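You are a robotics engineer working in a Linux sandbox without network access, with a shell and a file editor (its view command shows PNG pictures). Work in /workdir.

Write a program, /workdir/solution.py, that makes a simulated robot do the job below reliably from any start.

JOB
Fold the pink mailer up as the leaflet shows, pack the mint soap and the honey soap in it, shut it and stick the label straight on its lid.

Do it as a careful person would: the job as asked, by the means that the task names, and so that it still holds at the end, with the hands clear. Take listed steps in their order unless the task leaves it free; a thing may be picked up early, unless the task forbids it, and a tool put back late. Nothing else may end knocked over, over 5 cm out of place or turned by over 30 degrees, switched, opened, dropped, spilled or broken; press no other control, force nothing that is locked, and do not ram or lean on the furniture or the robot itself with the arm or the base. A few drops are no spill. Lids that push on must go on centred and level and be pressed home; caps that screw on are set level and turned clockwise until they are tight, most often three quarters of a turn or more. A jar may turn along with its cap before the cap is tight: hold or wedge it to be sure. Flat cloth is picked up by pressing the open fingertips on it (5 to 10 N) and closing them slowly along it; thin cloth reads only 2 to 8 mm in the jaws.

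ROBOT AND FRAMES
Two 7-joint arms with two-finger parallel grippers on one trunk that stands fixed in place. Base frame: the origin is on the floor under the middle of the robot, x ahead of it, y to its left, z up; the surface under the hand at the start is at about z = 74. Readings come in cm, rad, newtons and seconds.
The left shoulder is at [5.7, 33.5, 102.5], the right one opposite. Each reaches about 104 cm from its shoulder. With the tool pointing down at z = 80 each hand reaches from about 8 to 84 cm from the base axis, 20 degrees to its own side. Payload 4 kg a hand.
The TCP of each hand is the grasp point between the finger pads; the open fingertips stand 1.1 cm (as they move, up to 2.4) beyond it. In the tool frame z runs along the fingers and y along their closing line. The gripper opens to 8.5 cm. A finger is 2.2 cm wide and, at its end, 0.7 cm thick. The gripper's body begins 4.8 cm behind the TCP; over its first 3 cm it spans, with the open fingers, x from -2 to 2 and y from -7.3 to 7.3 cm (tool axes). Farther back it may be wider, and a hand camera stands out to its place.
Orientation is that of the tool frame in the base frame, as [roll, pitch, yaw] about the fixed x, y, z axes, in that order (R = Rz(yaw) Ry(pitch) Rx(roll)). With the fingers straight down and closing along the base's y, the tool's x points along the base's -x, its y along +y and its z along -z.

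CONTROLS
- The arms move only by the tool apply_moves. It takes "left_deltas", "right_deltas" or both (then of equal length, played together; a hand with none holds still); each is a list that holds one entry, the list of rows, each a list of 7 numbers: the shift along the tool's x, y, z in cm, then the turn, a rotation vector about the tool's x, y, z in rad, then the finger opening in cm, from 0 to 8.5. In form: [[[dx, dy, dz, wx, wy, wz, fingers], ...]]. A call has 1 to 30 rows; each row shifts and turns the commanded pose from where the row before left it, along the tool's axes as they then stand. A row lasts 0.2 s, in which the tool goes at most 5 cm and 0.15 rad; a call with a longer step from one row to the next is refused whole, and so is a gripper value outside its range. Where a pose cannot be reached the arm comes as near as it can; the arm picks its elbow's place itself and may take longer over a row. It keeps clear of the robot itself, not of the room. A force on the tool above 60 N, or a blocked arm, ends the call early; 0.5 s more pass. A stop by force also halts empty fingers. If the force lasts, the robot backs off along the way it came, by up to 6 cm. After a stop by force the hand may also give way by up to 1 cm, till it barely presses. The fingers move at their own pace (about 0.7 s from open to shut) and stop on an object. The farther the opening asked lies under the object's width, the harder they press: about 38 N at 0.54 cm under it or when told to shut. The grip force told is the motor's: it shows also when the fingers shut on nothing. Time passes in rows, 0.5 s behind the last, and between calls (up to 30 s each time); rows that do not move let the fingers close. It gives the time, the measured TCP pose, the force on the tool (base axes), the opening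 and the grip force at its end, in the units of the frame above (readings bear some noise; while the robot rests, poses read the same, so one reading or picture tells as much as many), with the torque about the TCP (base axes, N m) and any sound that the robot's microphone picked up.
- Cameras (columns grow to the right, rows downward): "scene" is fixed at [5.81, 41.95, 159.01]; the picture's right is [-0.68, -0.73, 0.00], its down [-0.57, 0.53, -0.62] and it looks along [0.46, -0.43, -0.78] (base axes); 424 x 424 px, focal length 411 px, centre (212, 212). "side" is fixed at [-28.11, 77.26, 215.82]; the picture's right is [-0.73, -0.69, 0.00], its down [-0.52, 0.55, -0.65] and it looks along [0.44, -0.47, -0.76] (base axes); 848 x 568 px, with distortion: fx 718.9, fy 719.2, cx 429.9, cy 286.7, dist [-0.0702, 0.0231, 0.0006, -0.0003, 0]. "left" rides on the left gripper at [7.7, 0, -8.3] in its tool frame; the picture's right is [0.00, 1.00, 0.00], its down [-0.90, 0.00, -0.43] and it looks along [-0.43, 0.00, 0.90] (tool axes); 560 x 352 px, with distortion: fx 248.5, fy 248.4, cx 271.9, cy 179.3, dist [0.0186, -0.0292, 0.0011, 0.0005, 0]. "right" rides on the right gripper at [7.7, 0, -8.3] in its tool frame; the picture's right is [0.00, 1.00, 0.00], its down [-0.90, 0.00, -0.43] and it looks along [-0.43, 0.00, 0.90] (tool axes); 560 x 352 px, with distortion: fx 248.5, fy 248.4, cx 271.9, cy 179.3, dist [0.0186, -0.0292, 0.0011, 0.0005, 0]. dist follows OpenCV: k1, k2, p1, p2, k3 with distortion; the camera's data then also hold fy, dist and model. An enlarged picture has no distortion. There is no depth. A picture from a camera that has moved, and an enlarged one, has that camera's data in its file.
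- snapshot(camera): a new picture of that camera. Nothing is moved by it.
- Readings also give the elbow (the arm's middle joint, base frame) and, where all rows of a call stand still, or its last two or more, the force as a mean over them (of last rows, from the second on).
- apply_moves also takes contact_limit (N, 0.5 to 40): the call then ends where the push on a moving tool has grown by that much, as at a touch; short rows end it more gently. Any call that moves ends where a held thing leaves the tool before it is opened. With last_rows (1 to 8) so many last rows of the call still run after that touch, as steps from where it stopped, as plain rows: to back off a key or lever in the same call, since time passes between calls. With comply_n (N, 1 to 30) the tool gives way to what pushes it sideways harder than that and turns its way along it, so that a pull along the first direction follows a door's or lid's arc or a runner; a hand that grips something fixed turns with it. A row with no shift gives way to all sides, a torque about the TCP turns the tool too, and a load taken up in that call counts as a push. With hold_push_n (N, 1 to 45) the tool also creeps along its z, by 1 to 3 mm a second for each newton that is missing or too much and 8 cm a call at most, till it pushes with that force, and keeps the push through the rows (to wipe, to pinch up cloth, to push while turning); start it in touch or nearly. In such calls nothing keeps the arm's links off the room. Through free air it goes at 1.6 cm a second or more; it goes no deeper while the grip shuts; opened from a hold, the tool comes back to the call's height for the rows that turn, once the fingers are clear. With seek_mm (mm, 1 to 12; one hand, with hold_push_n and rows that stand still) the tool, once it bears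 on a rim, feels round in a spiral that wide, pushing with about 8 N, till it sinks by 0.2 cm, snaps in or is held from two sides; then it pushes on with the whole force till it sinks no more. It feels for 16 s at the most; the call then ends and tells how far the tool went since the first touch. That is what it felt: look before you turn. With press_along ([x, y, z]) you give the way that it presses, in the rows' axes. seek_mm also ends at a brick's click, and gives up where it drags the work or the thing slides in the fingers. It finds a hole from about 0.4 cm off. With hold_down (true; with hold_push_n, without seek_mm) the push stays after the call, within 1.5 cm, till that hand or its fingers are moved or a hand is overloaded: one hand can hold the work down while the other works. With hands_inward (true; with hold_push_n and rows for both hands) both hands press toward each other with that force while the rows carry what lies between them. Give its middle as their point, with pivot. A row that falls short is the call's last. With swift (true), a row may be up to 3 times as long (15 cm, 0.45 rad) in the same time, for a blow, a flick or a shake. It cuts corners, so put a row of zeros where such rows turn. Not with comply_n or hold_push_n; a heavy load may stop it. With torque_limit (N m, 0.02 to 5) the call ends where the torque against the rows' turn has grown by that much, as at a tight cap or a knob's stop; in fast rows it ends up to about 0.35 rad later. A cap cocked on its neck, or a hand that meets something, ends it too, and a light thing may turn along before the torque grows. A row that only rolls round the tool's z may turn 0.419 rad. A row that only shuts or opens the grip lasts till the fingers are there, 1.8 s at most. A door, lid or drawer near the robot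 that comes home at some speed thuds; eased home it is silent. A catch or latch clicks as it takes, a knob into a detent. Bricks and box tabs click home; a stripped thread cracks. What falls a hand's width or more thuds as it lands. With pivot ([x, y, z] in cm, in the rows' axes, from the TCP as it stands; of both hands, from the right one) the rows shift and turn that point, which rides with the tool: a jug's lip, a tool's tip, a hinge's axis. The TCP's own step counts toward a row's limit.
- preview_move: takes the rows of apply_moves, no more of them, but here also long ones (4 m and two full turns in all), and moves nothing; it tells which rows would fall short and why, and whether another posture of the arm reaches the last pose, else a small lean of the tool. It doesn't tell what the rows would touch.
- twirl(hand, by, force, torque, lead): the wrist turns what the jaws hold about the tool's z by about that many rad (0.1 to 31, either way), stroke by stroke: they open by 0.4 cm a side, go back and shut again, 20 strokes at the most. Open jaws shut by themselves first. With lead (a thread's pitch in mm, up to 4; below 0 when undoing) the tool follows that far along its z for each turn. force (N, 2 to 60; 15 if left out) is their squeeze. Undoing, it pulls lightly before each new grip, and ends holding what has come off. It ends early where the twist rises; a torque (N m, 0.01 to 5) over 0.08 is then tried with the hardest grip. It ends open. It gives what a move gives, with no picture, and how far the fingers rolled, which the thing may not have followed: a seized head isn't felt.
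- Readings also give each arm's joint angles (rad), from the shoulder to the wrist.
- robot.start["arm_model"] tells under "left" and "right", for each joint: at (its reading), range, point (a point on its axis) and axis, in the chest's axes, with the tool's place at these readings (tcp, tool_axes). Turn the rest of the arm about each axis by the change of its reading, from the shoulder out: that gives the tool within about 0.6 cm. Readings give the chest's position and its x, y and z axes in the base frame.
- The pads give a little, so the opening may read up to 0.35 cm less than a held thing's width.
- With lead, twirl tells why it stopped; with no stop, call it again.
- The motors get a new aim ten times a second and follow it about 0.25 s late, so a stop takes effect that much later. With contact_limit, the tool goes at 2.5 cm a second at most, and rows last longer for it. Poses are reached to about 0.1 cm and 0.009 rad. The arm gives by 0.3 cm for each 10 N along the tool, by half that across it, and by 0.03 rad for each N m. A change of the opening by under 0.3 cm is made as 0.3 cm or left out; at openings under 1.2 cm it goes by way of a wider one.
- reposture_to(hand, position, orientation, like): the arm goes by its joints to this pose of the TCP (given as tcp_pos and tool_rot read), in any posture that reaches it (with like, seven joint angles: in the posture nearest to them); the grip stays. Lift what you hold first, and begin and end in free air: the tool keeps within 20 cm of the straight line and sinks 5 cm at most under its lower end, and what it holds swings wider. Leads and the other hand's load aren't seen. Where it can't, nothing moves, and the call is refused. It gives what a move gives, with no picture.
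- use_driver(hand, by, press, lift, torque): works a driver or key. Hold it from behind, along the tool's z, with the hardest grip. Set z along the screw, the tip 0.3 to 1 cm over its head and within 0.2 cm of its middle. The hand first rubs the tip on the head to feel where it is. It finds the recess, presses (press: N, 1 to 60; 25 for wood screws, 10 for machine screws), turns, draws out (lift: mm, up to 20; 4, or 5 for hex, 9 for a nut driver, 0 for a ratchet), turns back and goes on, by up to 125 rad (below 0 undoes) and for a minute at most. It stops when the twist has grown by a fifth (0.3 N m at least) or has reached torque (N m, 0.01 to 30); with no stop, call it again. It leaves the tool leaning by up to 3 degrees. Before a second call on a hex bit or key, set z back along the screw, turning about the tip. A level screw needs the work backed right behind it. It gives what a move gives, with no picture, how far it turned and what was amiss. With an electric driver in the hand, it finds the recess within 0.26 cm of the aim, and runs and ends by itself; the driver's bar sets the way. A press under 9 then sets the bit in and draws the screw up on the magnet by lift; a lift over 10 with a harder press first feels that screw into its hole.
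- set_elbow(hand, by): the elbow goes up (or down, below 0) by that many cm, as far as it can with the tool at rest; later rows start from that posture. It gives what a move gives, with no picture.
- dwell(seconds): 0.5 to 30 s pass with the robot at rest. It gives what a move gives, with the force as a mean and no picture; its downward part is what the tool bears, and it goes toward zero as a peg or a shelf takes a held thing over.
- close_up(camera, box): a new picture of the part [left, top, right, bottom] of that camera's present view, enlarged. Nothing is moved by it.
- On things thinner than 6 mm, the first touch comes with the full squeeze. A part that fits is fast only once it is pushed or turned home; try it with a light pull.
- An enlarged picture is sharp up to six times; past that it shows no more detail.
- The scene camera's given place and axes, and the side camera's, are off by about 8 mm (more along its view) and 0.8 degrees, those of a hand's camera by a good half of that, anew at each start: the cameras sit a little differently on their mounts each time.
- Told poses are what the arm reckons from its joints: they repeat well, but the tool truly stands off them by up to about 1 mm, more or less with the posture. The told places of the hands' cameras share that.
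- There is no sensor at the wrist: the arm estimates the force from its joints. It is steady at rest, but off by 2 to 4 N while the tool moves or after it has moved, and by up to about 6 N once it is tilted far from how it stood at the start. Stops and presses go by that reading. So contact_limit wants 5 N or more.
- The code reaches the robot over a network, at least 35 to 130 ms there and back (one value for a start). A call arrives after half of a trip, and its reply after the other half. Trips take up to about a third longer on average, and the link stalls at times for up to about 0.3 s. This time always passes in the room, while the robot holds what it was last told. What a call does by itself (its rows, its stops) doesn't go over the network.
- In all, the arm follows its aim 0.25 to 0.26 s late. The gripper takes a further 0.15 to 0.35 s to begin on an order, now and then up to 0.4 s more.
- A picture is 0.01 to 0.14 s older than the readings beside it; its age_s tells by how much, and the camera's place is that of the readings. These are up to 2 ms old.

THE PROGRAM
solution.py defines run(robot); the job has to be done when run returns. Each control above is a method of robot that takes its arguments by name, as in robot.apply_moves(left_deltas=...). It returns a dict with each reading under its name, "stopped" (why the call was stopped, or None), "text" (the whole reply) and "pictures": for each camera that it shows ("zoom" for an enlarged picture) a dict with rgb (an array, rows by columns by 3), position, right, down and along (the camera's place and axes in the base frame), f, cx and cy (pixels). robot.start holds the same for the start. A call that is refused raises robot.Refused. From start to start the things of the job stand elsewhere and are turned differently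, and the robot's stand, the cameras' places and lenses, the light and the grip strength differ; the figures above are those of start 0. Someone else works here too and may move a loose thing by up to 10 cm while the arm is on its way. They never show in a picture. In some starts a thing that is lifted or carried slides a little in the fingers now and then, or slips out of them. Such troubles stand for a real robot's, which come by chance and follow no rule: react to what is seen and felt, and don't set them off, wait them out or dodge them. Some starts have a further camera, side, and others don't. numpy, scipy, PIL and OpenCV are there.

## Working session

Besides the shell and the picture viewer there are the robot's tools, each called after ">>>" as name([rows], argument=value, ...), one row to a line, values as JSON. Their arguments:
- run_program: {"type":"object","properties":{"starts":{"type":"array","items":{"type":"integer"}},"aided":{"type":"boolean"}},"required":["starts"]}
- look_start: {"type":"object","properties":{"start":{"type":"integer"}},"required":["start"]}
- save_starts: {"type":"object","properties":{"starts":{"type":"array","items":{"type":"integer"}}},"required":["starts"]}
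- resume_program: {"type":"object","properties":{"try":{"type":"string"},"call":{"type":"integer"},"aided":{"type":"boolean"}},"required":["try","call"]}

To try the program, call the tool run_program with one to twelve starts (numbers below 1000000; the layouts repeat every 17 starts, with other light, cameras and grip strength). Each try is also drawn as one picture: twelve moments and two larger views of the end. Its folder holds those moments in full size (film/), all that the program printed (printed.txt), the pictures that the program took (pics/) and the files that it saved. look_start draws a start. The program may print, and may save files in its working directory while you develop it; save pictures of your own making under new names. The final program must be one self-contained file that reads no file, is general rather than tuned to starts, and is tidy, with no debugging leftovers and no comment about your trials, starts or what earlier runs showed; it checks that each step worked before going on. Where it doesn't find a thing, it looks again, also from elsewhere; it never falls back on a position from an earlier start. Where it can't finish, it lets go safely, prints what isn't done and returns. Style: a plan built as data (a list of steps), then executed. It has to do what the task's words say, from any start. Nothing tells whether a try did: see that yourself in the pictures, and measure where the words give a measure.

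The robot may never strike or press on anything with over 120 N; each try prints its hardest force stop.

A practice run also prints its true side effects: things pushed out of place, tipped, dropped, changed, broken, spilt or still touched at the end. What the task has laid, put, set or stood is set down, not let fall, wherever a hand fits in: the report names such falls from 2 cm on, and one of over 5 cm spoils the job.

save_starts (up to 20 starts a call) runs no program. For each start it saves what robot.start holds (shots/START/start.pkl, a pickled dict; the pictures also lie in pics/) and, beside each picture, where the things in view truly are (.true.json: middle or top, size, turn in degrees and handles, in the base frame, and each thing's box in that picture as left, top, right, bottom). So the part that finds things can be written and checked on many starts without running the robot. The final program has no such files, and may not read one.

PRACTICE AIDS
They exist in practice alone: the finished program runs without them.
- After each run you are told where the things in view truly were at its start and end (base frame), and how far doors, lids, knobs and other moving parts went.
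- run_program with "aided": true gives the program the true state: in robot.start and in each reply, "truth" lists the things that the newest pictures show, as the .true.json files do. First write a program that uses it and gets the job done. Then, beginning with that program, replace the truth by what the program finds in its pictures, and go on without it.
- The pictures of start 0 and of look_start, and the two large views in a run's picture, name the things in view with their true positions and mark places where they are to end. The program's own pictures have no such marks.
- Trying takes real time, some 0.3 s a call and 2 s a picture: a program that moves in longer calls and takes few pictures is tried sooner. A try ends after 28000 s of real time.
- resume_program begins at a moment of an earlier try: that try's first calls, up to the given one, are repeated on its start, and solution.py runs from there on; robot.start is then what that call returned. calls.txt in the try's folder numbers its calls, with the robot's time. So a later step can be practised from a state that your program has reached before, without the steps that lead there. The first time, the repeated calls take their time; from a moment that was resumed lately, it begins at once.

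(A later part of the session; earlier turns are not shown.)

```bash
cd /workdir && cat src/1_geometry* src/2_sight*
```

```text
"""Fold the pink mailer, pack both soaps, shut the lid and stick the label on it.

Lengths are in cm and angles in degrees. A side is +1 (left) or -1 (right).

A hand pose is the array [x, y, z, heading, lean x, lean y, opening]: the place of the fingertips,
the direction of the hand's camera side, and the way the wrist leans off the vertical.
The mailer's own frame sits under the middle of its floor, with X toward the lid and Y to the left.
"""
import math
from collections import namedtuple
from contextlib import contextmanager, suppress
from functools import partial

import cv2
import numpy as np
from scipy.spatial.transform import Rotation

LEFT, RIGHT = 1, -1
BOTH = (LEFT, RIGHT)
NAME = {LEFT: 'left', RIGHT: 'right'}
UP = np.array([0.0, 0.0, 1.0])


class Trouble(Exception):
    """A step cannot go on as it was planned."""


# ---------------------------------------------------------------- poses and frames

def sin(angle):
    return math.sin(math.radians(angle))


def cos(angle):
    return math.cos(math.radians(angle))


def wrap(angle, middle=0.0):
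    return middle + (angle - middle + 180) % 360 - 180


def turn(vector):
    return Rotation.from_rotvec(vector, degrees=True).as_matrix()


def pose(x, y, z, heading, lean_x=0.0, lean_y=0.0, opening=0.0):
    return np.array([x, y, z, heading, lean_x, lean_y, opening], float)


def shifted(q, shift):
    return np.r_[q[:3] + shift, q[3:]]


def opened(q, opening):
    return np.r_[q[:6], opening]


def tool_axes(q):
    return turn([-q[5], q[4], 0]) @ turn(UP * q[3]) @ np.diag([1.0, -1.0, -1.0])


def offset(q, x=0.0, y=0.0, z=0.0):
    """The pose that has the point (x, y, z) of its tool axes where q has the middle of its fingertips."""
    return shifted(q, -tool_axes(q) @ [x, y, z])


def finger_length(opening):
    """How far the fingertips, which swing on their links, stand beyond the TCP."""
    return math.sqrt(5.75 ** 2 - (opening / 2 - 0.55) ** 2) - 3.32


def to_tcp(q):
    axes = tool_axes(q)
    return q[:3] - axes[:, 2] * finger_length(q[6]), axes


def from_tcp(point, axes, opening, heading_near):
    up = -axes[:, 2]
    flat = max(math.hypot(up[0], up[1]), 1e-9)
    lean = math.degrees(math.atan2(flat, up[2])) * up[:2] / flat
    ahead = turn([-lean[1], lean[0], 0]).T @ axes[:, 0]
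    heading = wrap(math.degrees(math.atan2(ahead[1], ahead[0])), heading_near)
    return np.r_[point - up * finger_length(opening), heading, lean, opening]


def swung(q, centre, vector):
    """The pose q turned about a point by a rotation vector."""
    point, axes = to_tcp(q)
    return from_tcp(centre + turn(vector) @ (point - centre), turn(vector) @ axes, q[6], q[3])


class Frame:
    """A level frame."""

    def __init__(self, x, y, z, yaw):
        self.origin = np.array([x, y, z], float)
        self.yaw = wrap(yaw)
        self.axes = turn(UP * yaw)

    def points(self, local):
        return self.origin + np.asarray(local, float) @ self.axes.T

    def local(self, points):
        return (points - self.origin) @ self.axes

    def pose(self, side, x, y, z, heading, lean_x=0.0, lean_y=0.0, opening=0.0):
        """A pose given in this frame as for the left hand, and mirrored for the right one."""
        lean = self.axes[:2, :2] @ [lean_x, side * lean_y]
        return pose(*self.points([x, side * y, z]), side * heading + self.yaw, *lean, opening)

    def state(self):
        return dict(zip('xyz', self.origin), yaw=self.yaw)

    @staticmethod
    def of(state):
        return Frame(state['x'], state['y'], state['z'], state['yaw'])


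# ---------------------------------------------------------------- the shapes of the things

TABLE = 74.0
CARD = 0.16
FRONT, BACK, LID, TUCK = -4.91, 4.9, 10.52, 20.06
EAR, OUTER, TOP, INNER, WING = 8.86, 9.09, 14.68, 15.16, 8.26
FRONT_EDGE, TUCK_EDGE, SIDE_EDGE = -10.46, 25.25, 20.7
BOX_HEIGHT = 5.72
SOAP_LENGTH, SOAP_WIDTH, SOAP_HEIGHT = 7.0, 4.8, 2.0
LABEL_LENGTH, LABEL_WIDTH, LABEL_HEIGHT = 7.0, 5.8, 7.5

Part = namedtuple('Part', 'colour corners parent hinge axis', defaults=(None, None, None))


def prism(outline, low, high):
    return np.array([(x, y, z) for z in (low, high) for x, y in outline], float)


def both_sides(half):
    return half + [(x, -y) for x, y in half[::-1]]


def oblong(x0, x1, width):
    return both_sides([(x0, width / 2), (x1, width / 2)])


def mailer_parts():
    """The panels as they lie in the flat blank, each after the one that it is hinged to; the floor can tip off the table."""
    def panel(outline, parent, hinge, axis):
        return Part('pink', prism(outline, 0, CARD), parent, np.r_[hinge, CARD / 2], np.r_[axis, 0.0])

    parts = {
        'floor': panel(oblong(FRONT, BACK, 2 * OUTER), None, (BACK, 0), (0, 1)),
        'front': panel(oblong(FRONT_EDGE, FRONT, 2 * EAR), 'floor', (FRONT, 0), (0, 1)),
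        'back': panel(oblong(BACK, LID, 2 * EAR), 'floor', (BACK, 0), (0, -1)),
        'lid': panel(oblong(LID, TUCK, 2 * WING), 'back', (LID, 0), (0, -1)),
        'tuck': panel(both_sides([(TUCK, 7.9), (23.1, 7.9), (24.6, 7.25), (TUCK_EDGE, 5.7)]), 'lid', (TUCK, 0), (0, -1)),
    }
    ear = [(10.46, EAR), (10.2, 11.0), (8.85, 13.4), (5.15, 13.4), (5.15, EAR)]
    wing = [(10.7, WING), (10.8, 9.2), (11.15, 10.0), (11.72, 10.8), (12.48, 11.5), (13.5, 12.3),
            (14.7, 13.03), (17.9, 13.03), (19.7, WING)]
    for side, name in NAME.items():
        for flap, parent, crease, outline in (
                ('front ear', 'front', EAR, [(-x, y) for x, y in ear]),
                ('back ear', 'back', EAR, ear),
                ('outer', 'floor', OUTER, [(-5, OUTER), (-5, TOP), (5, TOP), (5, OUTER)]),
                ('top', name + ' outer', TOP, [(-4.85, TOP), (-4.85, INNER), (4.85, INNER), (4.85, TOP)]),
                ('inner', name + ' top', INNER, [(-4.7, INNER), (-4.4, SIDE_EDGE), (4.4, SIDE_EDGE), (4.7, INNER)]),
                ('wing', 'lid', WING, wing)):
            parts[f'{name} {flap}'] = panel([(x, side * y) for x, y in outline], parent, (0, side * crease), (side, 0))
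    return parts


def soap_parts(colour):
    return {'soap': Part(colour, prism(oblong(-SOAP_LENGTH / 2, SOAP_LENGTH / 2, SOAP_WIDTH), 0, SOAP_HEIGHT))}


def label_strip(x0, x1, *joint):
    return Part('white', prism(oblong(x0, x1, LABEL_WIDTH), -0.01, 0.01), *joint)


MAILER = mailer_parts()
LABEL = {'label': label_strip(-LABEL_LENGTH / 2, LABEL_LENGTH / 2)}
HELD_LABEL = {'roll': label_strip(-0.02, 0, None, np.zeros(3), np.array([cos(20), 0, -sin(20)])),
              'slope': label_strip(-2.5, 0, 'roll', np.zeros(3), np.array([0, 1.0, 0])),
              'bend': label_strip(-LABEL_LENGTH, -2.5, 'slope', np.array([-2.5, 0, 0]), np.array([0, 1.0, 0]))}
STAND = {'foot': Part('dark', prism(oblong(-1.55, 8.45, 10), -LABEL_HEIGHT, 1.5 - LABEL_HEIGHT)),
         **{x: Part('wood', prism(oblong(x - 1, x + 1, 14), -LABEL_HEIGHT, 0.1 - LABEL_HEIGHT)) for x in (-4.5, 11.5)}}


def corners(parts, state):
    """Every part's corners in the base frame; the state holds x, y, z, yaw and the angles of folded hinges."""
    frame = Frame.of(state)
    placed = {None: (frame.axes, frame.origin)}
    for name, part in parts.items():
        axes, origin = placed[part.parent]
        if state.get(name):
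            fold = turn(part.axis * state[name])
            axes, origin = axes @ fold, origin + axes @ (part.hinge - fold @ part.hinge)
        placed[name] = axes, origin
    return [part.corners @ placed[name][0].T + placed[name][1] for name, part in parts.items()]


# ---------------------------------------------------------------- pictures

def ramp(value, low, high):
    return np.clip((value - low) / (high - low), 0, 1)


def colour_maps(rgb):
    """For each colour, how surely a pixel shows a thing of that colour and how surely it shows what lies round it.

    Colours are told by their hue, after the wooden table has set the white balance.
    """
    smooth = cv2.GaussianBlur(rgb.astype(np.float32), (0, 0), 0.7)
    log = np.log(smooth + 1)
    red, blue, light = log[..., 0] - log[..., 1], log[..., 2] - log[..., 1], log[..., 1]
    clipped = ramp(smooth[..., 0], 246, 252)
    washed_out = clipped.mean() > 0.25
    table = (red - blue > 0.45) & (light > 3.9)
    light = light - (np.median(light[table]) if table.mean() > 0.02 else 4.8)
    if table.mean() > 0.02 and not washed_out:
        red, blue = red - np.median(red[table]) + 0.29, blue - np.median(blue[table]) - 0.38
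    hue, strength = np.degrees(np.arctan2(blue, red)), np.hypot(red, blue)
    lit = ramp(light, -1.3, -0.9)
    reddish = lit * np.maximum(ramp(red, 0.08, 0.16), clipped * washed_out)
    pink = reddish * ramp(blue, -0.28, -0.04)
    honey = lit * ramp(hue, -62, -68) * ramp(hue, -104, -96) * ramp(strength, 0.2, 0.35) * (not washed_out)
    mint = lit * ramp(hue, -100, -108) * ramp(hue, -165, -150) * ramp(strength, 0.1, 0.2)
    wood = (reddish - pink) * (1 - honey)
    pale = (1 - wood - pink) * ramp(light, -0.4, -0.1)
    white = ramp(smooth.min(2), 245, 251) if washed_out else ramp(strength, 0.22, 0.1) * ramp(light, 0.0, 0.25)
    white = cv2.morphologyEx(white, cv2.MORPH_CLOSE, np.ones((5, 5)))
    dark = ramp(light, -0.3, -0.6) * (1 - reddish)
    ground = wood + pink
    plain = ground * (not washed_out)
    return {'pink': (pink, wood), 'wood': (wood, 1 - wood), 'mint': (mint, plain / 5), 'honey': (honey, plain / 5),
            'pale': (pale, plain), 'white': (white, 1 - white), 'dark': (dark, ground)}


def sample(image, pixels, blend=cv2.INTER_LINEAR):
    """The image's values at a two-dimensional array of pixel positions; zero outside."""
    return cv2.remap(image.astype(np.float32), pixels.astype(np.float32), None, blend)


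class View:
    """One picture with its camera."""

    def __init__(self, camera, picture):
        self.camera = camera
        self.origin = np.array(picture['position'], float)
        self.axes = np.array([picture[axis] for axis in ('right', 'down', 'along')], float).T
        self.focal = np.array([picture['f'], picture.get('fy', picture['f'])])
        self.centre = np.array([picture['cx'], picture['cy']])
        self.lens = picture.get('dist')
        self.size = picture['rgb'].shape[:2]
        self.maps = colour_maps(picture['rgb'])

    def project(self, points, mounts):
        """Pixel positions of points; mounts holds how far each camera sits off its told place and axes."""
        error = [mounts.get((self.camera, index), 0.0) for index in range(6)]
        local = ((points - self.origin) @ self.axes - error[:3]) @ turn(error[3:])
        flat = local[..., :2] / np.maximum(local[..., 2:], 1.0)
        if self.lens is not None:
            k1, k2, p1, p2, k3 = self.lens
            x, y = np.clip(flat[..., 0], -1.5, 1.5), np.clip(flat[..., 1], -1.5, 1.5)
            r = np.minimum(x * x + y * y, 2.2)
            skew = np.stack([2 * p1 * x * y + p2 * (r + 2 * x * x), 2 * p2 * x * y + p1 * (r + 2 * y * y)], -1)
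            flat = flat * (1 + r * (k1 + r * (k2 + r * k3)))[..., None] + skew
        return np.clip(self.centre + self.focal * flat, -3000, 3000)

    def votes(self, colour):
        own, other = self.maps[colour]
        return own - other

    def draw(self, solids, mounts, scale=1):
        """The mask that convex solids cover, and for each solid the corners on its outline."""
        mask = np.zeros((self.size[0] * scale, self.size[1] * scale), np.uint8)
        pixels = np.split(self.project(np.vstack(solids), mounts), np.cumsum([len(solid) for solid in solids])[:-1])
        rims = [cv2.convexHull(part.astype(np.float32), returnPoints=False)[:, 0] for part in pixels]
        for part, rim in zip(pixels, rims):
            cv2.fillConvexPoly(mask, np.round(((part[rim] + 0.5) * scale - 0.5) * 16).astype(np.int32), 1, shift=4)
        return mask, rims

    def outline(self, solids, mounts):
        """Points along the solids' common outline, as weights on their corners, and the outward direction at each."""
        mask, rims = self.draw(solids, mounts, 2)
        points = np.vstack(solids)
        pixels = self.project(points, mounts)
        weights, normals = [np.zeros((0, len(points)))], [np.zeros((0, 2))]
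        for rim, first in zip(rims, np.cumsum([0] + [len(solid) for solid in solids])):
            for a, b in zip(rim + first, np.roll(rim, -1) + first):
                along = pixels[b] - pixels[a]
                count = min(int(np.linalg.norm(along) / 4), 50)
                if count:
                    rows = np.zeros((count, len(points)))
                    rows[:, b] = (np.arange(count) + 0.5) / count
                    rows[:, a] = 1 - rows[:, b]
                    weights.append(rows)
                    normals.append(np.tile([along[1], -along[0]] / np.linalg.norm(along), (count, 1)))
        weights, normals = np.vstack(weights), np.vstack(normals)
        if not len(weights):
            return weights, normals
        beyond = self.project(weights @ points, mounts)[:, None] + normals[:, None] * np.array([[1.2], [2.5], [4.0]])
        free = sample(1 - mask, beyond * 2 + 0.5, cv2.INTER_NEAREST).min(1) > 0
        return weights[free], normals[free]

    def edges(self, colour, pixels, normals, reach):
        """How far along each normal the colour's edge lies, how clear it is, and whether the picture tells anything there."""
        steps = np.arange(-reach - 3, reach + 3.1, 0.5)
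        own, other = (sample(image, pixels[:, None] + normals[:, None] * steps[:, None]) for image in self.maps[colour])
        windows = [np.lib.stride_tricks.sliding_window_view(values, 13, 1) for values in (own, other)]
        clear = windows[0][..., :5].mean(2) * windows[1][..., -5:].mean(2)
        best = (clear * (1 - 0.3 * np.abs(steps[6:-6]) / reach)).argmax(1)
        rows = np.arange(len(pixels))
        known = (windows[0] + windows[1])[:, clear.shape[1] // 2].mean(1) > 0.7
        share = (0.5 + (windows[0] - windows[1])[rows, best] / 2).sum(1)
        return steps[best] - 0.25 + share / 2, clear[rows, best], known


# ---------------------------------------------------------------- finding things in pictures

PLACE = {'x': 3.0, 'y': 3.0, 'yaw': 10.0}


class Sight:
    """Fits the known shapes to pictures. It first learns from the flat blank how the hands' cameras are mounted."""

    def __init__(self):
        self.mounts = {}

    def search(self, views, parts, state, places, yaws):
        """The state, over the places and turns, in which the parts lie best on their colours."""
        solids = corners(parts, dict(state, x=0, y=0, yaw=0))
        mixes = np.random.default_rng(0)
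        places = np.c_[places, np.zeros(len(places))]
        scores = np.zeros((len(yaws), len(places)))
        for colour in sorted({part.colour for part in parts.values()}):
            inside = np.vstack([mixes.dirichlet(np.full(len(solid), 0.15), max(4, 40 // len(parts))) @ solid
                                for solid, part in zip(solids, parts.values()) if part.colour == colour])
            for view in views:
                votes = view.votes(colour)
                for row, yaw in zip(scores, yaws):
                    row += sample(votes, view.project(places[:, None] + inside @ turn(UP * yaw).T, self.mounts)).sum(1)
        guesses = [dict(state, x=x, y=y, yaw=yaw) for (x, y, _), yaw in zip(places[scores.argmax(1)], yaws)]
        return max(guesses, key=lambda guess: self.cover(views, parts, guess))

    def cover(self, views, parts, state):
        """How many pixels of their own colours the parts cover, less those of the surroundings."""
        solids, total = corners(parts, state), 0.0
        for colour in {part.colour for part in parts.values()}:
            own = [solid for solid, part in zip(solids, parts.values()) if part.colour == colour]
            total += sum(view.votes(colour)[view.draw(own, self.mounts)[0] > 0].sum() for view in views)
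        return total

    def fills(self, views, parts, colour, state):
        """Whether, in some view, most of what the parts cover has their colour."""
        votes = [view.votes(colour)[view.draw(corners(parts, state), self.mounts)[0] > 0] for view in views]
        return any(len(inside) > 100 and inside.mean() > 0.4 for inside in votes)

    def scan(self, views, parts, state, key, values):
        """The state with the one of the values that suits the pictures best; of equal ones, that nearest to the present."""
        return max(({**state, key: value} for value in values),
                   key=lambda guess: self.cover(views, parts, guess) - 0.5 * abs(guess[key] - state.get(key, 0)))

    def fit(self, views, parts, colour, state, spreads, reaches=(12, 8, 5, 3, 3)):
        """Move the outline onto the colour's edges. Spreads names the free values and how far each may be off.

        Near views count less, as they magnify the shapes' own errors.
        Returns the new state and the share of the outline that lies on an edge.
        """
        state = {**self.mounts, **state}
        keys = list(spreads)
        spread = np.array([spreads[key] for key in keys], float)
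        start = np.array([state.get(key, 0.0) for key in keys])
        values, agreement = start.copy(), 0.0
        distances = np.array([np.linalg.norm(view.origin - Frame.of(state).origin) for view in views])
        worths = np.minimum(distances / min(distances.max(), 30), 1) ** 2
        for reach in reaches:
            state.update(zip(keys, values))
            nudged = [{**state, key: state[key] + 0.01} for key in keys]
            solids = corners(parts, state)
            points, moved = np.vstack(solids), [np.vstack(corners(parts, other)) for other in nudged]
            normal_matrix, pull = np.diag(spread ** -2), (start - values) * spread ** -2
            hits = told = 0
            for view, worth in zip(views, worths):
                weights, normals = view.outline(solids, state)
                if not len(weights):
                    continue
                pixels = view.project(weights @ points, state)
                gaps, clear, known = view.edges(colour, pixels, normals, reach)
                halo = (view.camera, colour)
                gaps -= state.get(halo, 0.0)
                slopes = np.array([((view.project(weights @ there, other) - pixels) * normals).sum(1) / 0.01 + (key == halo)
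                                   for key, there, other in zip(keys, moved, nudged)])
                trust = worth * ramp(clear, 0.2, 0.5) / (1 + (gaps / (0.3 * reach)) ** 2)
                normal_matrix += (slopes * trust) @ slopes.T
                pull += (slopes * trust) @ gaps
                hits += worth * (known & (clear > 0.3) & (np.abs(gaps) < 2)).sum()
                told += worth * known.sum()
            values = values + np.linalg.solve(normal_matrix, pull)
            agreement = hits / max(told, 20)
        state.update(zip(keys, values))
        return {key: value for key, value in state.items() if key in spreads or key not in self.mounts}, agreement

    def settle(self, views, parts, colour, state, turns=(0,)):
        """The best fit of a small thing's place, begun from each of the turns."""
        fits = [self.fit(views, parts, colour, dict(state, yaw=state['yaw'] + by), PLACE, (10, 7, 5, 3, 3)) for by in turns]
        return max(fits, key=lambda fit: fit[1])

    def calibrate(self, views, state):
        """Fit the flat blank and the cameras' mounts together."""
        spreads = {(view.camera, index): 0.5 for view in views for index in (*range(6), 'pink')}
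        spreads.update(PLACE)
        state, agreement = self.fit(views, MAILER, 'pink', state, spreads, (14, 10, 8, 5, 3, 3, 2))
        self.mounts = {key: state.pop(key) for key in list(state) if isinstance(key, tuple)}
        return state, agreement


class Table:
    """A map of the table top: where it is, and where its bare wood was seen."""

    CELL = 0.5

    def __init__(self, views, mounts):
        self.cells = np.stack(np.meshgrid(np.arange(10, 95, self.CELL), np.arange(-70, 70, self.CELL), indexing='ij'), -1)
        points = np.dstack([self.cells, np.full(self.cells.shape[:2], TABLE)])
        wood = np.max([sample(view.maps['wood'][0], view.project(points, mounts)) for view in views], 0) > 0.6
        count, patches, sizes, _ = cv2.connectedComponentsWithStats(cv2.morphologyEx(wood.astype(np.uint8), cv2.MORPH_OPEN, np.ones((3, 3))))
        if count < 2:
            raise Trouble('the table is not in view')
        self.bare = (patches == 1 + sizes[1:, cv2.CC_STAT_AREA].argmax()).astype(np.uint8)
        self.top = cv2.fillConvexPoly(np.zeros_like(self.bare), cv2.convexHull(cv2.findNonZero(self.bare)), 1)
        self.near_edge = np.median([column[used > 0][0, 0] for column, used in zip(self.cells.swapaxes(0, 1), self.top.T) if used.any()])

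    def shadow(self, solids):
        """The cells under the solids."""
        mask = np.zeros_like(self.bare)
        for solid in solids:
            cv2.fillConvexPoly(mask, cv2.convexHull(np.round((solid[:, 1::-1] - self.cells[0, 0, ::-1]) / self.CELL).astype(np.int32)), 1)
        return mask

    def distance(self, mask):
        """How far each cell lies from the mask."""
        return cv2.distanceTransform((mask == 0).astype(np.uint8), cv2.DIST_L2, 5) * self.CELL

    def places(self, spacing, near=None, within=15):
        """Places on the table, all over it or round the place of a state."""
        every = round(spacing / self.CELL)
        places = self.cells[::every, ::every][self.top[::every, ::every] > 0]
        return places if near is None else places[np.hypot(*(places - [near['x'], near['y']]).T) < within]
```

```bash
cd /workdir && cat src/3_hands* && sed -n 1,330p src/4_job*
```

```text
# ---------------------------------------------------------------- the arms

class Arm:
    """An arm's kinematics, to choose roomy postures and to tell what is in reach."""

    EASY = np.array([-0.2, 0.55, -0.8, 1.45, 0.4, 1.3, 2.45])
    LEVEL = np.array([0.0, 1.3, -0.9, 2.0, 0.2, -0.8, 2.2])

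    def __init__(self, start, side):
        model = start['arm_model'][NAME[side]]
        chest, chest_axes = np.array(start['chest position']), np.array(start['chest axes'])
        self.side = side
        self.zero, self.limits = np.array(model['at']), np.array(model['range'])
        self.points = chest + np.array(model['point']) @ chest_axes
        self.axes = np.array(model['axis']) @ chest_axes
        self.axes /= np.linalg.norm(self.axes, axis=1)[:, None]
        self.tcp = chest + np.array(model['tcp']) @ chest_axes
        self.tool = (np.array(model['tool_axes']) @ chest_axes).T
        self.shoulder = self.points[1]

    def stretch(self, q):
        """How far the wrist, 33 cm behind the fingertips, stands from the shoulder."""
        return np.linalg.norm(offset(q, z=33)[:3] - self.shoulder)

    def forward(self, joints):
        rotation, shift, points, axes = np.eye(3), np.zeros(3), [], []
        turns = Rotation.from_rotvec(self.axes * (joints - self.zero)[:, None]).as_matrix()
        for point, axis, own in zip(self.points, self.axes, turns):
            points.append(rotation @ point + shift)
            axes.append(rotation @ axis)
            shift, rotation = shift + rotation @ (point - own @ point), rotation @ own
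        return rotation @ self.tcp + shift, rotation @ self.tool, np.array(points), np.array(axes)

    def solve(self, q, joints):
        """Joint angles for the pose, found from the given ones on, and by how much they miss it."""
        goal, goal_axes = to_tcp(q)
        for round_ in range(20):
            tcp, tool, points, axes = self.forward(joints)
            error = np.r_[(goal - tcp) / 30, Rotation.from_matrix(goal_axes @ tool.T).as_rotvec()]
            slopes = np.vstack([np.cross(axes, tcp - points).T / 30, axes.T])
            inverse = slopes.T @ np.linalg.inv(slopes @ slopes.T + 1e-3 * np.eye(6))
            change = inverse @ error
            if round_ < 12:
                change += (np.eye(7) - inverse @ slopes) @ ((self.EASY - joints) * [0.2, 0.2, 0.2, 0, 0.06, 0.06, 0])
            joints = joints + change * min(1, 0.4 / (np.abs(change).max() + 1e-9))
            joints = np.clip(joints, self.limits[:, 0] + 0.03, self.limits[:, 1] - 0.03)
        return joints, 30 * np.linalg.norm(error)

    def posture(self, q):
        """The posture that the arm comes to on a smooth way from its easy one, unless the wrist flips over on that way."""
        easy, joints = pose(45, self.side * 28, 102, -90 * self.side, opening=q[6]), self.EASY
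        for share in np.linspace(0, 1, 5):
            joints, miss = self.solve(easy + (q - easy) * share, joints)
        return min((joints, miss), self.solve(q, self.LEVEL), key=lambda found: round(found[1] + max(abs(found[0][4]) - 1.6, 0), 1))

    def ease(self, q):
        """About how many cm the pose keeps from the limits of reach and joints, and the wrist from the robot's mast."""
        joints, miss = self.posture(q)
        slack = np.minimum(joints - self.limits[:, 0], self.limits[:, 1] - joints).min()
        mast = np.hypot(*(offset(q, z=33)[:2] - [-6, 0]))
        return min(self.stretch(q) - 26, 71 - self.stretch(q), 25 * slack, mast - 12) - 3 * miss


class Hands:
    """Moves the hands along lists of poses and keeps what they were last told and what they read."""

    def __init__(self, robot):
        self.robot = robot
        self.reading = robot.start
        self.arms = {side: Arm(robot.start, side) for side in BOTH}
        self.aim = {side: self.measured(side, -45 * side) for side in BOTH}
        self.heard = ''

    def width(self, side):
        return self.reading[NAME[side] + '_grip_width']

    def measured(self, side, heading_near):
        axes = Rotation.from_euler('xyz', self.reading[NAME[side] + '_tool_rot']).as_matrix()
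        return from_tcp(np.array(self.reading[NAME[side] + '_tcp_pos']), axes, np.clip(self.width(side), 0, 8.5), heading_near)

    def wait(self, seconds):
        self.reading = self.robot.dwell(seconds=seconds)

    def reposture(self, side, q):
        """Go through free air to a pose, in a roomy posture; the fingers stay as they are."""
        q = opened(q, self.aim[side][6])
        point, axes = to_tcp(q)
        try:
            self.reading = self.robot.reposture_to(hand=NAME[side], position=point.tolist(),
                                                   orientation=Rotation.from_matrix(axes).as_euler('xyz').tolist(),
                                                   like=self.arms[side].posture(q)[0].tolist())
        except self.robot.Refused:
            return self.move(side, q)
        self.aim[side] = q
        if self.reading['stopped']:
            self.take_stock()
            raise Trouble(f'the {NAME[side]} arm was stopped: {self.reading["stopped"]}')

    def take_stock(self):
        """After a stop the hands aim at where they stand."""
        for side, aim in self.aim.items():
            self.aim[side] = opened(self.measured(side, aim[3]), aim[6])

    def rows(self, ways, step, most_turn):
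        """The poses of each hand row by row, such that the hands pass their waypoints together."""
        rows = {side: [self.aim[side]] for side in ways}
        for index in range(max(len(way) for way in ways.values())):
            legs = {side: (rows[side][-1], way[min(index, len(way) - 1)]) for side, way in ways.items()}
            count = max(1, *(math.ceil(np.linalg.norm(b[:3] - a[:3]) / step - 1e-6) for a, b in legs.values()))
            while any(Rotation.from_matrix(tool_axes(u).T @ tool_axes(v)).magnitude() > math.radians(most_turn)
                      for a, b in legs.values() for u, v in zip(np.linspace(a, b, count + 1), np.linspace(a, b, count + 1)[1:])):
                count += 1 + count // 8
            for side, (a, b) in legs.items():
                rows[side].extend(np.linspace(a, b, count + 1)[1:])
        return rows

    def move(self, side, way, other=None, step=4.0, most_turn=8.2, settle=0):
        """Move one hand, or both, through the poses, by at most step and most_turn a row; settle adds still rows."""
        ways = {hand: np.atleast_2d(poses) for hand, poses in ((side, way), (-side, other)) if poses is not None}
        rows = {hand: poses + poses[-1:] * settle for hand, poses in self.rows(ways, step, most_turn).items()}
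        for first in range(0, len(rows[side]) - 1, 30):
            batch = {hand: poses[first:first + 31] for hand, poses in rows.items()}
            try:
                self.reading = self.robot.apply_moves(**{NAME[hand] + '_deltas': [self.deltas(poses)] for hand, poses in batch.items()})
            except self.robot.Refused as refusal:
                raise Trouble(f'a move was refused: {refusal}')
            self.heard += self.reading['text']
            self.aim.update({hand: poses[-1] for hand, poses in batch.items()})
            stop = self.reading['stopped'] or ('a pose is out of reach' if 'out of reach' in self.reading['text'] else None)
            if stop:
                self.take_stock()
                if 'left the tool' not in stop:
                    raise Trouble(stop)
                passed = np.argmin([np.linalg.norm(q[:3] - self.aim[side][:3]) for q in batch[side]])
                rest = {hand: poses[min(first + passed + 1, len(poses) - 1):] for hand, poses in rows.items()}
                return self.move(side, rest[side], rest.get(-side), step, most_turn)

    @staticmethod
    def deltas(poses):
        tcps = [to_tcp(q) for q in poses]
        return [np.r_[axes.T @ (goal - point), Rotation.from_matrix(axes.T @ goal_axes).as_rotvec(), q[6]].tolist()
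                for (point, axes), (goal, goal_axes), q in zip(tcps, tcps[1:], poses[1:])]

    def grip(self, side, opening, settle=2):
        self.move(side, opened(self.aim[side], opening), settle=settle)

    def lift(self, side, height, step=4.0):
        self.move(side, shifted(self.aim[side], UP * height), step=step)

    def back_off(self, side, distance):
        self.move(side, offset(self.aim[side], z=distance))


# ---------------------------------------------------------------- what all steps share

SOAPS = ('mint', 'honey')
SOAP_GRIP = 4.2
SURVEYS = (((42, 24, 32, -180, 8, 15), (46, 22, 30, -90, 0, 38), (48, 22, 32, 0, -25, 12)),
           ((50, 42, 32, -180, 15, 8), (55, 18, 32, -180, -15, 10), (45, 40, 32, -45, -10, 10)))
LOOSE_HINGES = ('floor', 'front', 'back', 'lid', 'tuck', 'left wing', 'right wing')


def apart(a, b):
    return math.hypot(a['x'] - b['x'], a['y'] - b['y'])


def raised(q, height):
    return shifted(q, UP * max(TABLE + height - q[2], 0))


class Job:
    """What is known of the scene, and the looks and moves that the steps are made of."""

    def __init__(self, robot):
        self.robot = robot
        self.hands = Hands(robot)
        self.sight = Sight()
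        self.table = self.box = self.blank_place = self.box_place = None
        self.label = self.label_hand = self.slant = None
        self.soaps, self.packed = {}, {}
        self.alarms = 0

    def at(self, side, *values):
        return Frame.of(self.box).pose(side, *values)

    def along(self, x, y, z):
        return Frame.of(self.box).axes @ [x, y, z]

    def views(self, sides=BOTH):
        return [View(NAME[side], self.robot.snapshot(camera=NAME[side])['pictures'][NAME[side]]) for side in sides]

    # looking

    def lookout(self, side, thing=None, aside=24, farthest=55):
        """A pose well above the work, on the hand's own side, from which its camera sees a thing."""
        thing = thing or self.box
        aside = min(aside, 53 - side * thing['y'])
        x, y = np.clip(thing['x'] + 3, 45, farthest), thing['y'] + side * aside
        lean = 10 + 1.5 * (x - thing['x'] - 3)
        heading = -162 + 1.5 * max(side * y - 28, 0) + 1.2 * max(10 - lean, 0)
        return pose(x, y, TABLE + 27, side * heading, lean, side * (1.1 * aside + 0.2 * (heading + 180)), 8.5)

    def rise_to(self, side, q):
        """Go up and over to a high pose, and take a fresh posture there."""
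        now = self.hands.aim[side]
        if np.abs(now - q)[:6].max() > 3 or now[6] != q[6]:
            over = np.r_[q[:3], now[3:6], q[6]] if now[2] < TABLE + 22 else opened(now, q[6])
            if np.abs(over - now).max() > 0.1:
                self.hands.move(side, [raised(now, 23), over])
            self.hands.reposture(side, q)

    def measure(self, views, hinges=()):
        """Find the mailer near where it was, with the named hinges folded to any angle."""
        def refit(state):
            for hinge in hinges:
                state = self.sight.scan(views, MAILER, state, hinge, range(0, 101, 5))
            loose = {hinge: 6.0 for hinge in (*LOOSE_HINGES, *hinges) if hinge in state}
            return self.sight.fit(views, MAILER, 'pink', state, {**PLACE, **loose})

        state, agreement = refit(self.box)
        for within, turns in ((15, range(-40, 41, 10)), (60, range(0, 360, 10))):
            if agreement < 0.7:
                guess = self.sight.search(views, MAILER, self.box, self.table.places(1.5, self.box, within), self.box['yaw'] + np.array(turns))
                state, agreement = max(refit(guess), (state, agreement), key=lambda fit: fit[1])
        if agreement < 0.45:
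            raise Trouble('the mailer is not to be seen')
        self.box = dict(state, yaw=wrap(state['yaw']))

    def look(self, *hinges):
        for side in BOTH:
            self.rise_to(side, self.lookout(side))
        self.measure(self.views(), hinges)

    def confirm(self, views, name, parts, colour, state):
        """Make sure that a thing still lies where it was seen; after each alarm a little more is let pass."""
        seen, agreement = self.sight.fit(views, parts, colour, state, PLACE)
        off = max(0.4 / max(agreement, 0.01), apart(seen, state) / 0.6, abs(seen['yaw'] - state['yaw']) / (2.5 if parts is MAILER else 8))
        if off > 1 + self.alarms / 3:
            self.alarms += 1
            raise Trouble(f'the {name} has moved')
        return seen

    def glance(self):
        """A last look at the mailer just before a hand touches it."""
        self.confirm(self.views(), 'mailer', MAILER, 'pink', self.box)

    def find_soap(self, views, soap, near=None, floor=TABLE):
        parts = soap_parts(soap)
        guess = self.sight.search(views, parts, {'z': floor}, self.table.places(1.0 if near else 1.5, near), range(0, 180, 45))
        state, agreement = self.sight.settle(views, soap_parts('pale'), 'pale', guess, range(0, 180, 30))
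        return state if agreement > 0.4 and self.sight.cover(views, parts, state) > 100 else None

    def find_label(self, views, near=None):
        guess = self.sight.search(views, {**LABEL, **STAND}, {'z': TABLE + LABEL_HEIGHT}, self.table.places(1.5, near), range(0, 360, 15))
        state, agreement = self.sight.settle(views, LABEL, 'white', guess, range(-45, 46, 15))
        return state if agreement > 0.45 and self.sight.fills(views, LABEL, 'white', state) else None

    # moving

    def handier(self, poses_of):
        """The hand that has more room in the poses that it would have to take."""
        return max((RIGHT, LEFT), key=lambda side: min(8, *map(self.hands.arms[side].ease, poses_of(side))))

    def ready(self, side, q):
        """Take the attitude of a pose, high up on the hand's own side."""
        x, y, z = self.lookout(side)[:3]
        self.rise_to(side, np.r_[x, side * min(side * y, 30), z, q[3:]])

    def approach(self, side, q, distance=8, glance=False):
        """Come to a pose from above and at last along the fingers."""
        out = offset(q, z=distance)
        self.ready(side, q)
        self.hands.move(side, [raised(out, 23), out])
        if glance:
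            self.glance()
        self.hands.move(side, q, step=2.5)

    def touching(self, q, normal):
        """The pose q, moved along a normal till the fingers just touch the card whose middle runs through q."""
        normal, half = self.along(*normal), q[6] / 2 + 0.75
        finger = [(x, y, z) for x in (-1.1, 1.1) for y in (-half, half) for z in (0, -2)]
        return shifted(q, normal * (CARD / 2 - (finger @ tool_axes(q).T @ normal).min()))

    def press(self, side, q, depth):
        """Set the fingertips down at q; the arm gives, so each cm of depth presses with about 20 N."""
        self.hands.move(side, shifted(q, UP * 0.4), step=2.5)
        self.hands.move(side, shifted(q, -UP * depth), step=0.7)

    def pinch(self, side, least, most):
        self.hands.grip(side, 1.3, settle=0)
        self.hands.grip(side, 0)
        if not least < self.hands.width(side) < most:
            raise Trouble(f'the {NAME[side]} hand missed its grip')

    def release(self, side, opening=3.0, distance=9):
        self.hands.grip(side, opening)
        self.hands.back_off(side, distance)

    def let_go(self):
        """After trouble: open what is held, except the label, and draw the hands out along the fingers."""
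        for side in BOTH:
            aim = self.hands.aim[side]
            if aim[2] < TABLE + 22:
                with suppress(Trouble):
                    if side != self.label_hand and self.hands.width(side) > aim[6] + 0.1:
                        self.hands.grip(side, min(self.hands.width(side) + 1.2, 8.5))
                    self.hands.lift(side, 1.2)
                    self.hands.back_off(side, 8)


# ---------------------------------------------------------------- laying the work out

def survey(job):
    """Look the table over, from more places if something is missing, and learn how the cameras sit."""
    views = []
    for poses in SURVEYS:
        ways = {side: [Frame(0, 0, TABLE, 0).pose(side, *values, 8.5) for values in poses] for side in BOTH}
        for side in BOTH:
            job.rise_to(side, ways[side][0])
        for left, right in zip(ways[LEFT], ways[RIGHT]):
            job.hands.move(LEFT, left, right, settle=2)
            views += job.views()
        with suppress(Trouble):
            guess = job.sight.search(views, MAILER, {'z': TABLE}, Table(views, {}).places(2.5), range(0, 360, 10))
            box, agreement = job.sight.calibrate(views, guess)
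            job.box = dict(box, yaw=wrap(box['yaw'])) if agreement > 0.75 else None
            job.table = Table(views, job.sight.mounts)
            job.soaps = {soap: job.find_soap(views, soap) for soap in SOAPS}
            job.label = job.find_label(views)
            if all_found(job):
                return choose_places(job)


def all_found(job):
    return bool(job.box and job.label and job.soaps and all(job.soaps.values()))


def choose_places(job):
    """Choose where the flat blank is to lie and where the box is to stand, between table edge, leaflet and label."""
    table = job.table
    loose = corners(MAILER, job.box) + [corners(soap_parts(soap), state)[0] for soap, state in job.soaps.items()]
    table.bare |= table.top & (table.distance(table.shadow(loose)) < 2)
    y = max(Frame.of(job.label).points([3.45, 0, 0])[1] + 36, -3)
    ahead = (table.cells[..., 0] > table.near_edge + 30) & (np.abs(table.cells[..., 1] - y) < 21)
    table.far_edge = table.cells[ahead & (table.distance(table.bare) > 1)][:, 0].min(initial=95) - 1
    job.blank_place = {'x': min(table.far_edge - 26.5, max(table.near_edge + 12.5, 42)), 'y': y, 'yaw': 0.0}
    job.box_place = {'x': max(table.near_edge + 10, 48), 'y': y, 'yaw': 0.0}


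def slide_way(job):
    """The states through which the blank goes to its place: first over, then round, between the table's edges."""
    way = [job.box]
    for yaw in np.linspace(job.box['yaw'], 0, 2 + int(abs(job.box['yaw']) / 7)):
        points = np.vstack(corners(MAILER, {'x': 0, 'y': 0, 'z': 0, 'yaw': yaw}))
        low, high = points.min(0), points.max(0)
        x = max(job.blank_place['x'] + 7.4 - (low[0] + high[0]) / 2, job.table.near_edge - 2 - low[0])
        way.append(dict(job.box, x=min(x, job.table.far_edge - 1.2 - high[0]), y=job.blank_place['y'] - SIDE_EDGE - low[1], yaw=yaw))
    return way


def work_room(job):
    """How far each cell of the table lies from the ground that the mailer will sweep."""
    way = slide_way(job)
    way += [dict(way[0], x=x, y=y) for x, y in np.linspace([way[0]['x'], way[0]['y']], [way[1]['x'], way[1]['y']], 6)]
    way += [dict(job.box, **dict(job.box_place, x=x)) for x in np.linspace(job.blank_place['x'], job.box_place['x'], 4)]
    return job.table.distance(job.table.shadow([solid for state in way for solid in corners(MAILER, state)]))


def soap_grip(job, state):
    """The handier of the two ways to take a soap by its long sides, leaning toward one of its ends."""
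    grips = [pose(state['x'], state['y'], state['z'] + 0.75, heading, 16 * cos(heading), 16 * sin(heading), 7.0)
             for heading in (wrap(state['yaw'], -45), wrap(state['yaw'] + 180, -45))]
    return max(grips, key=lambda q: min(job.hands.arms[LEFT].ease(q), 6) - q[4] / 16)


def see_soap(job, soap):
    """Look for a soap where it was last seen, then from other sides."""
    for thing, aside in ((job.soaps[soap], 6), (job.box, 24), (job.soaps[soap], -10)):
        job.rise_to(LEFT, job.lookout(LEFT, thing, aside))
        state = job.find_soap(job.views([LEFT]), soap)
        if state:
            job.soaps[soap] = state
            return state
    raise Trouble(f'the {soap} soap is not to be seen')


@contextmanager
def soap_in_hand(job, soap):
    """Take a soap off the table. If there is trouble while it is held, it is brought back there."""
    hands = job.hands
    state = see_soap(job, soap)
    grip = soap_grip(job, state)
    hands.reposture(LEFT, raised(offset(grip, z=8), 23))
    hands.move(LEFT, offset(grip, z=7), settle=1)
    job.confirm(job.views([LEFT]), f'{soap} soap', soap_parts('pale'), 'pale', state)
    hands.move(LEFT, grip, step=2.5)
    hands.grip(LEFT, 5.3, settle=0)
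    hands.grip(LEFT, SOAP_GRIP, settle=3)
    check_hold(job, soap)
    try:
        yield
    except Trouble:
        if holds_soap(job):
            back = opened(shifted(grip, UP * 0.05), SOAP_GRIP)
            hands.move(LEFT, [raised(hands.aim[LEFT], 9), raised(back, 9), back], step=2.5)
        raise


def holds_soap(job):
    return job.hands.aim[LEFT][6] == SOAP_GRIP and abs(job.hands.width(LEFT) - SOAP_WIDTH) < 0.35


def check_hold(job, soap):
    if not holds_soap(job):
        raise Trouble(f'the {soap} soap is not in the hand')


def out_of_the_way(job, soap):
    return not (job.table.shadow(corners(soap_parts(soap), job.soaps[soap])) & (work_room(job) < 3)).any()


def park_soap(job, soap):
    if out_of_the_way(job, soap):
        return
    table, state = job.table, job.soaps[soap]
    others = table.shadow([corners(soap_parts(other), job.soaps[other])[0] for other in SOAPS if other != soap])
    x, y = np.moveaxis(table.cells, -1, 0)
    room = np.min([work_room(job) - 8, table.distance(1 - table.bare) - 6, table.distance(others) - 7.5,
                   min(table.far_edge - 9, 62) - x, y - job.box_place['y'] - 26], 0)
    cost = np.hypot(x - state['x'], y - state['y']) + 50 * np.maximum(-room, 0) + 2 * np.maximum(44 - x, 0)
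    goal = {'x': x.flat[cost.argmin()], 'y': y.flat[cost.argmin()], 'z': TABLE, 'yaw': 30.0}
    put = opened(shifted(soap_grip(job, goal), UP * 0.05), SOAP_GRIP)
    with soap_in_hand(job, soap):
        job.hands.move(LEFT, [shifted(job.hands.aim[LEFT], UP * 3), shifted(put, UP * 3)], step=2.5)
        job.soaps[soap] = goal
        job.hands.move(LEFT, put, step=1)
    job.release(LEFT, 6.5, 7)
    see_soap(job, soap)


def slide_stroke(job):
    """Two fingertips press on the blank and take it along, turning it by a wrist's easy turn at most."""
    way = [Frame.of(state) for state in slide_way(job) if abs(state['yaw'] - job.box['yaw']) < 63]
    middle = Frame(0, 0, 0, job.box['yaw'] + wrap(way[-1].yaw - job.box['yaw']) / 2)
    centre, across = np.array([4.0, 0, CARD]), middle.axes[1]
    ways = {}
    for side in BOTH:
        reach = min(11.0, 11.5 / max(abs(across[0]), 0.1), 10.5 / max(abs(across[1]), 0.1))
        ways[side] = [pose(*frame.points(centre + side * reach * across), -140 * side + wrap(frame.yaw - middle.yaw)) for frame in way]
        job.ready(side, ways[side][0])

    def both(height, index, **options):
        job.hands.move(LEFT, *(shifted(ways[side][index], UP * height) for side in BOTH), **options)

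    both(12, 0, settle=1)
    job.glance()
    both(1, 0)
    both(-0.6, 0, step=0.5)
    job.hands.move(LEFT, *([shifted(q, -UP * 0.6) for q in ways[side]] for side in BOTH), step=1.5)
    job.box.update(way[-1].state())
    both(10, -1)


def in_place(job):
    return apart(job.box, job.blank_place) < 1.3 and abs(job.box['yaw']) < 3


def slide_blank(job):
    for _ in range(5):
        job.look()
        if in_place(job):
            return
        slide_stroke(job)
    job.look()


# ---------------------------------------------------------------- folding the walls

def presser(job, side, x, y, heading, lean_x, lean_y):
    """The pose in which the lower edge of the shut fingertips rests on the flat card."""
    return offset(job.at(side, x, y, CARD, heading, lean_x, lean_y), x=-1.1)
```

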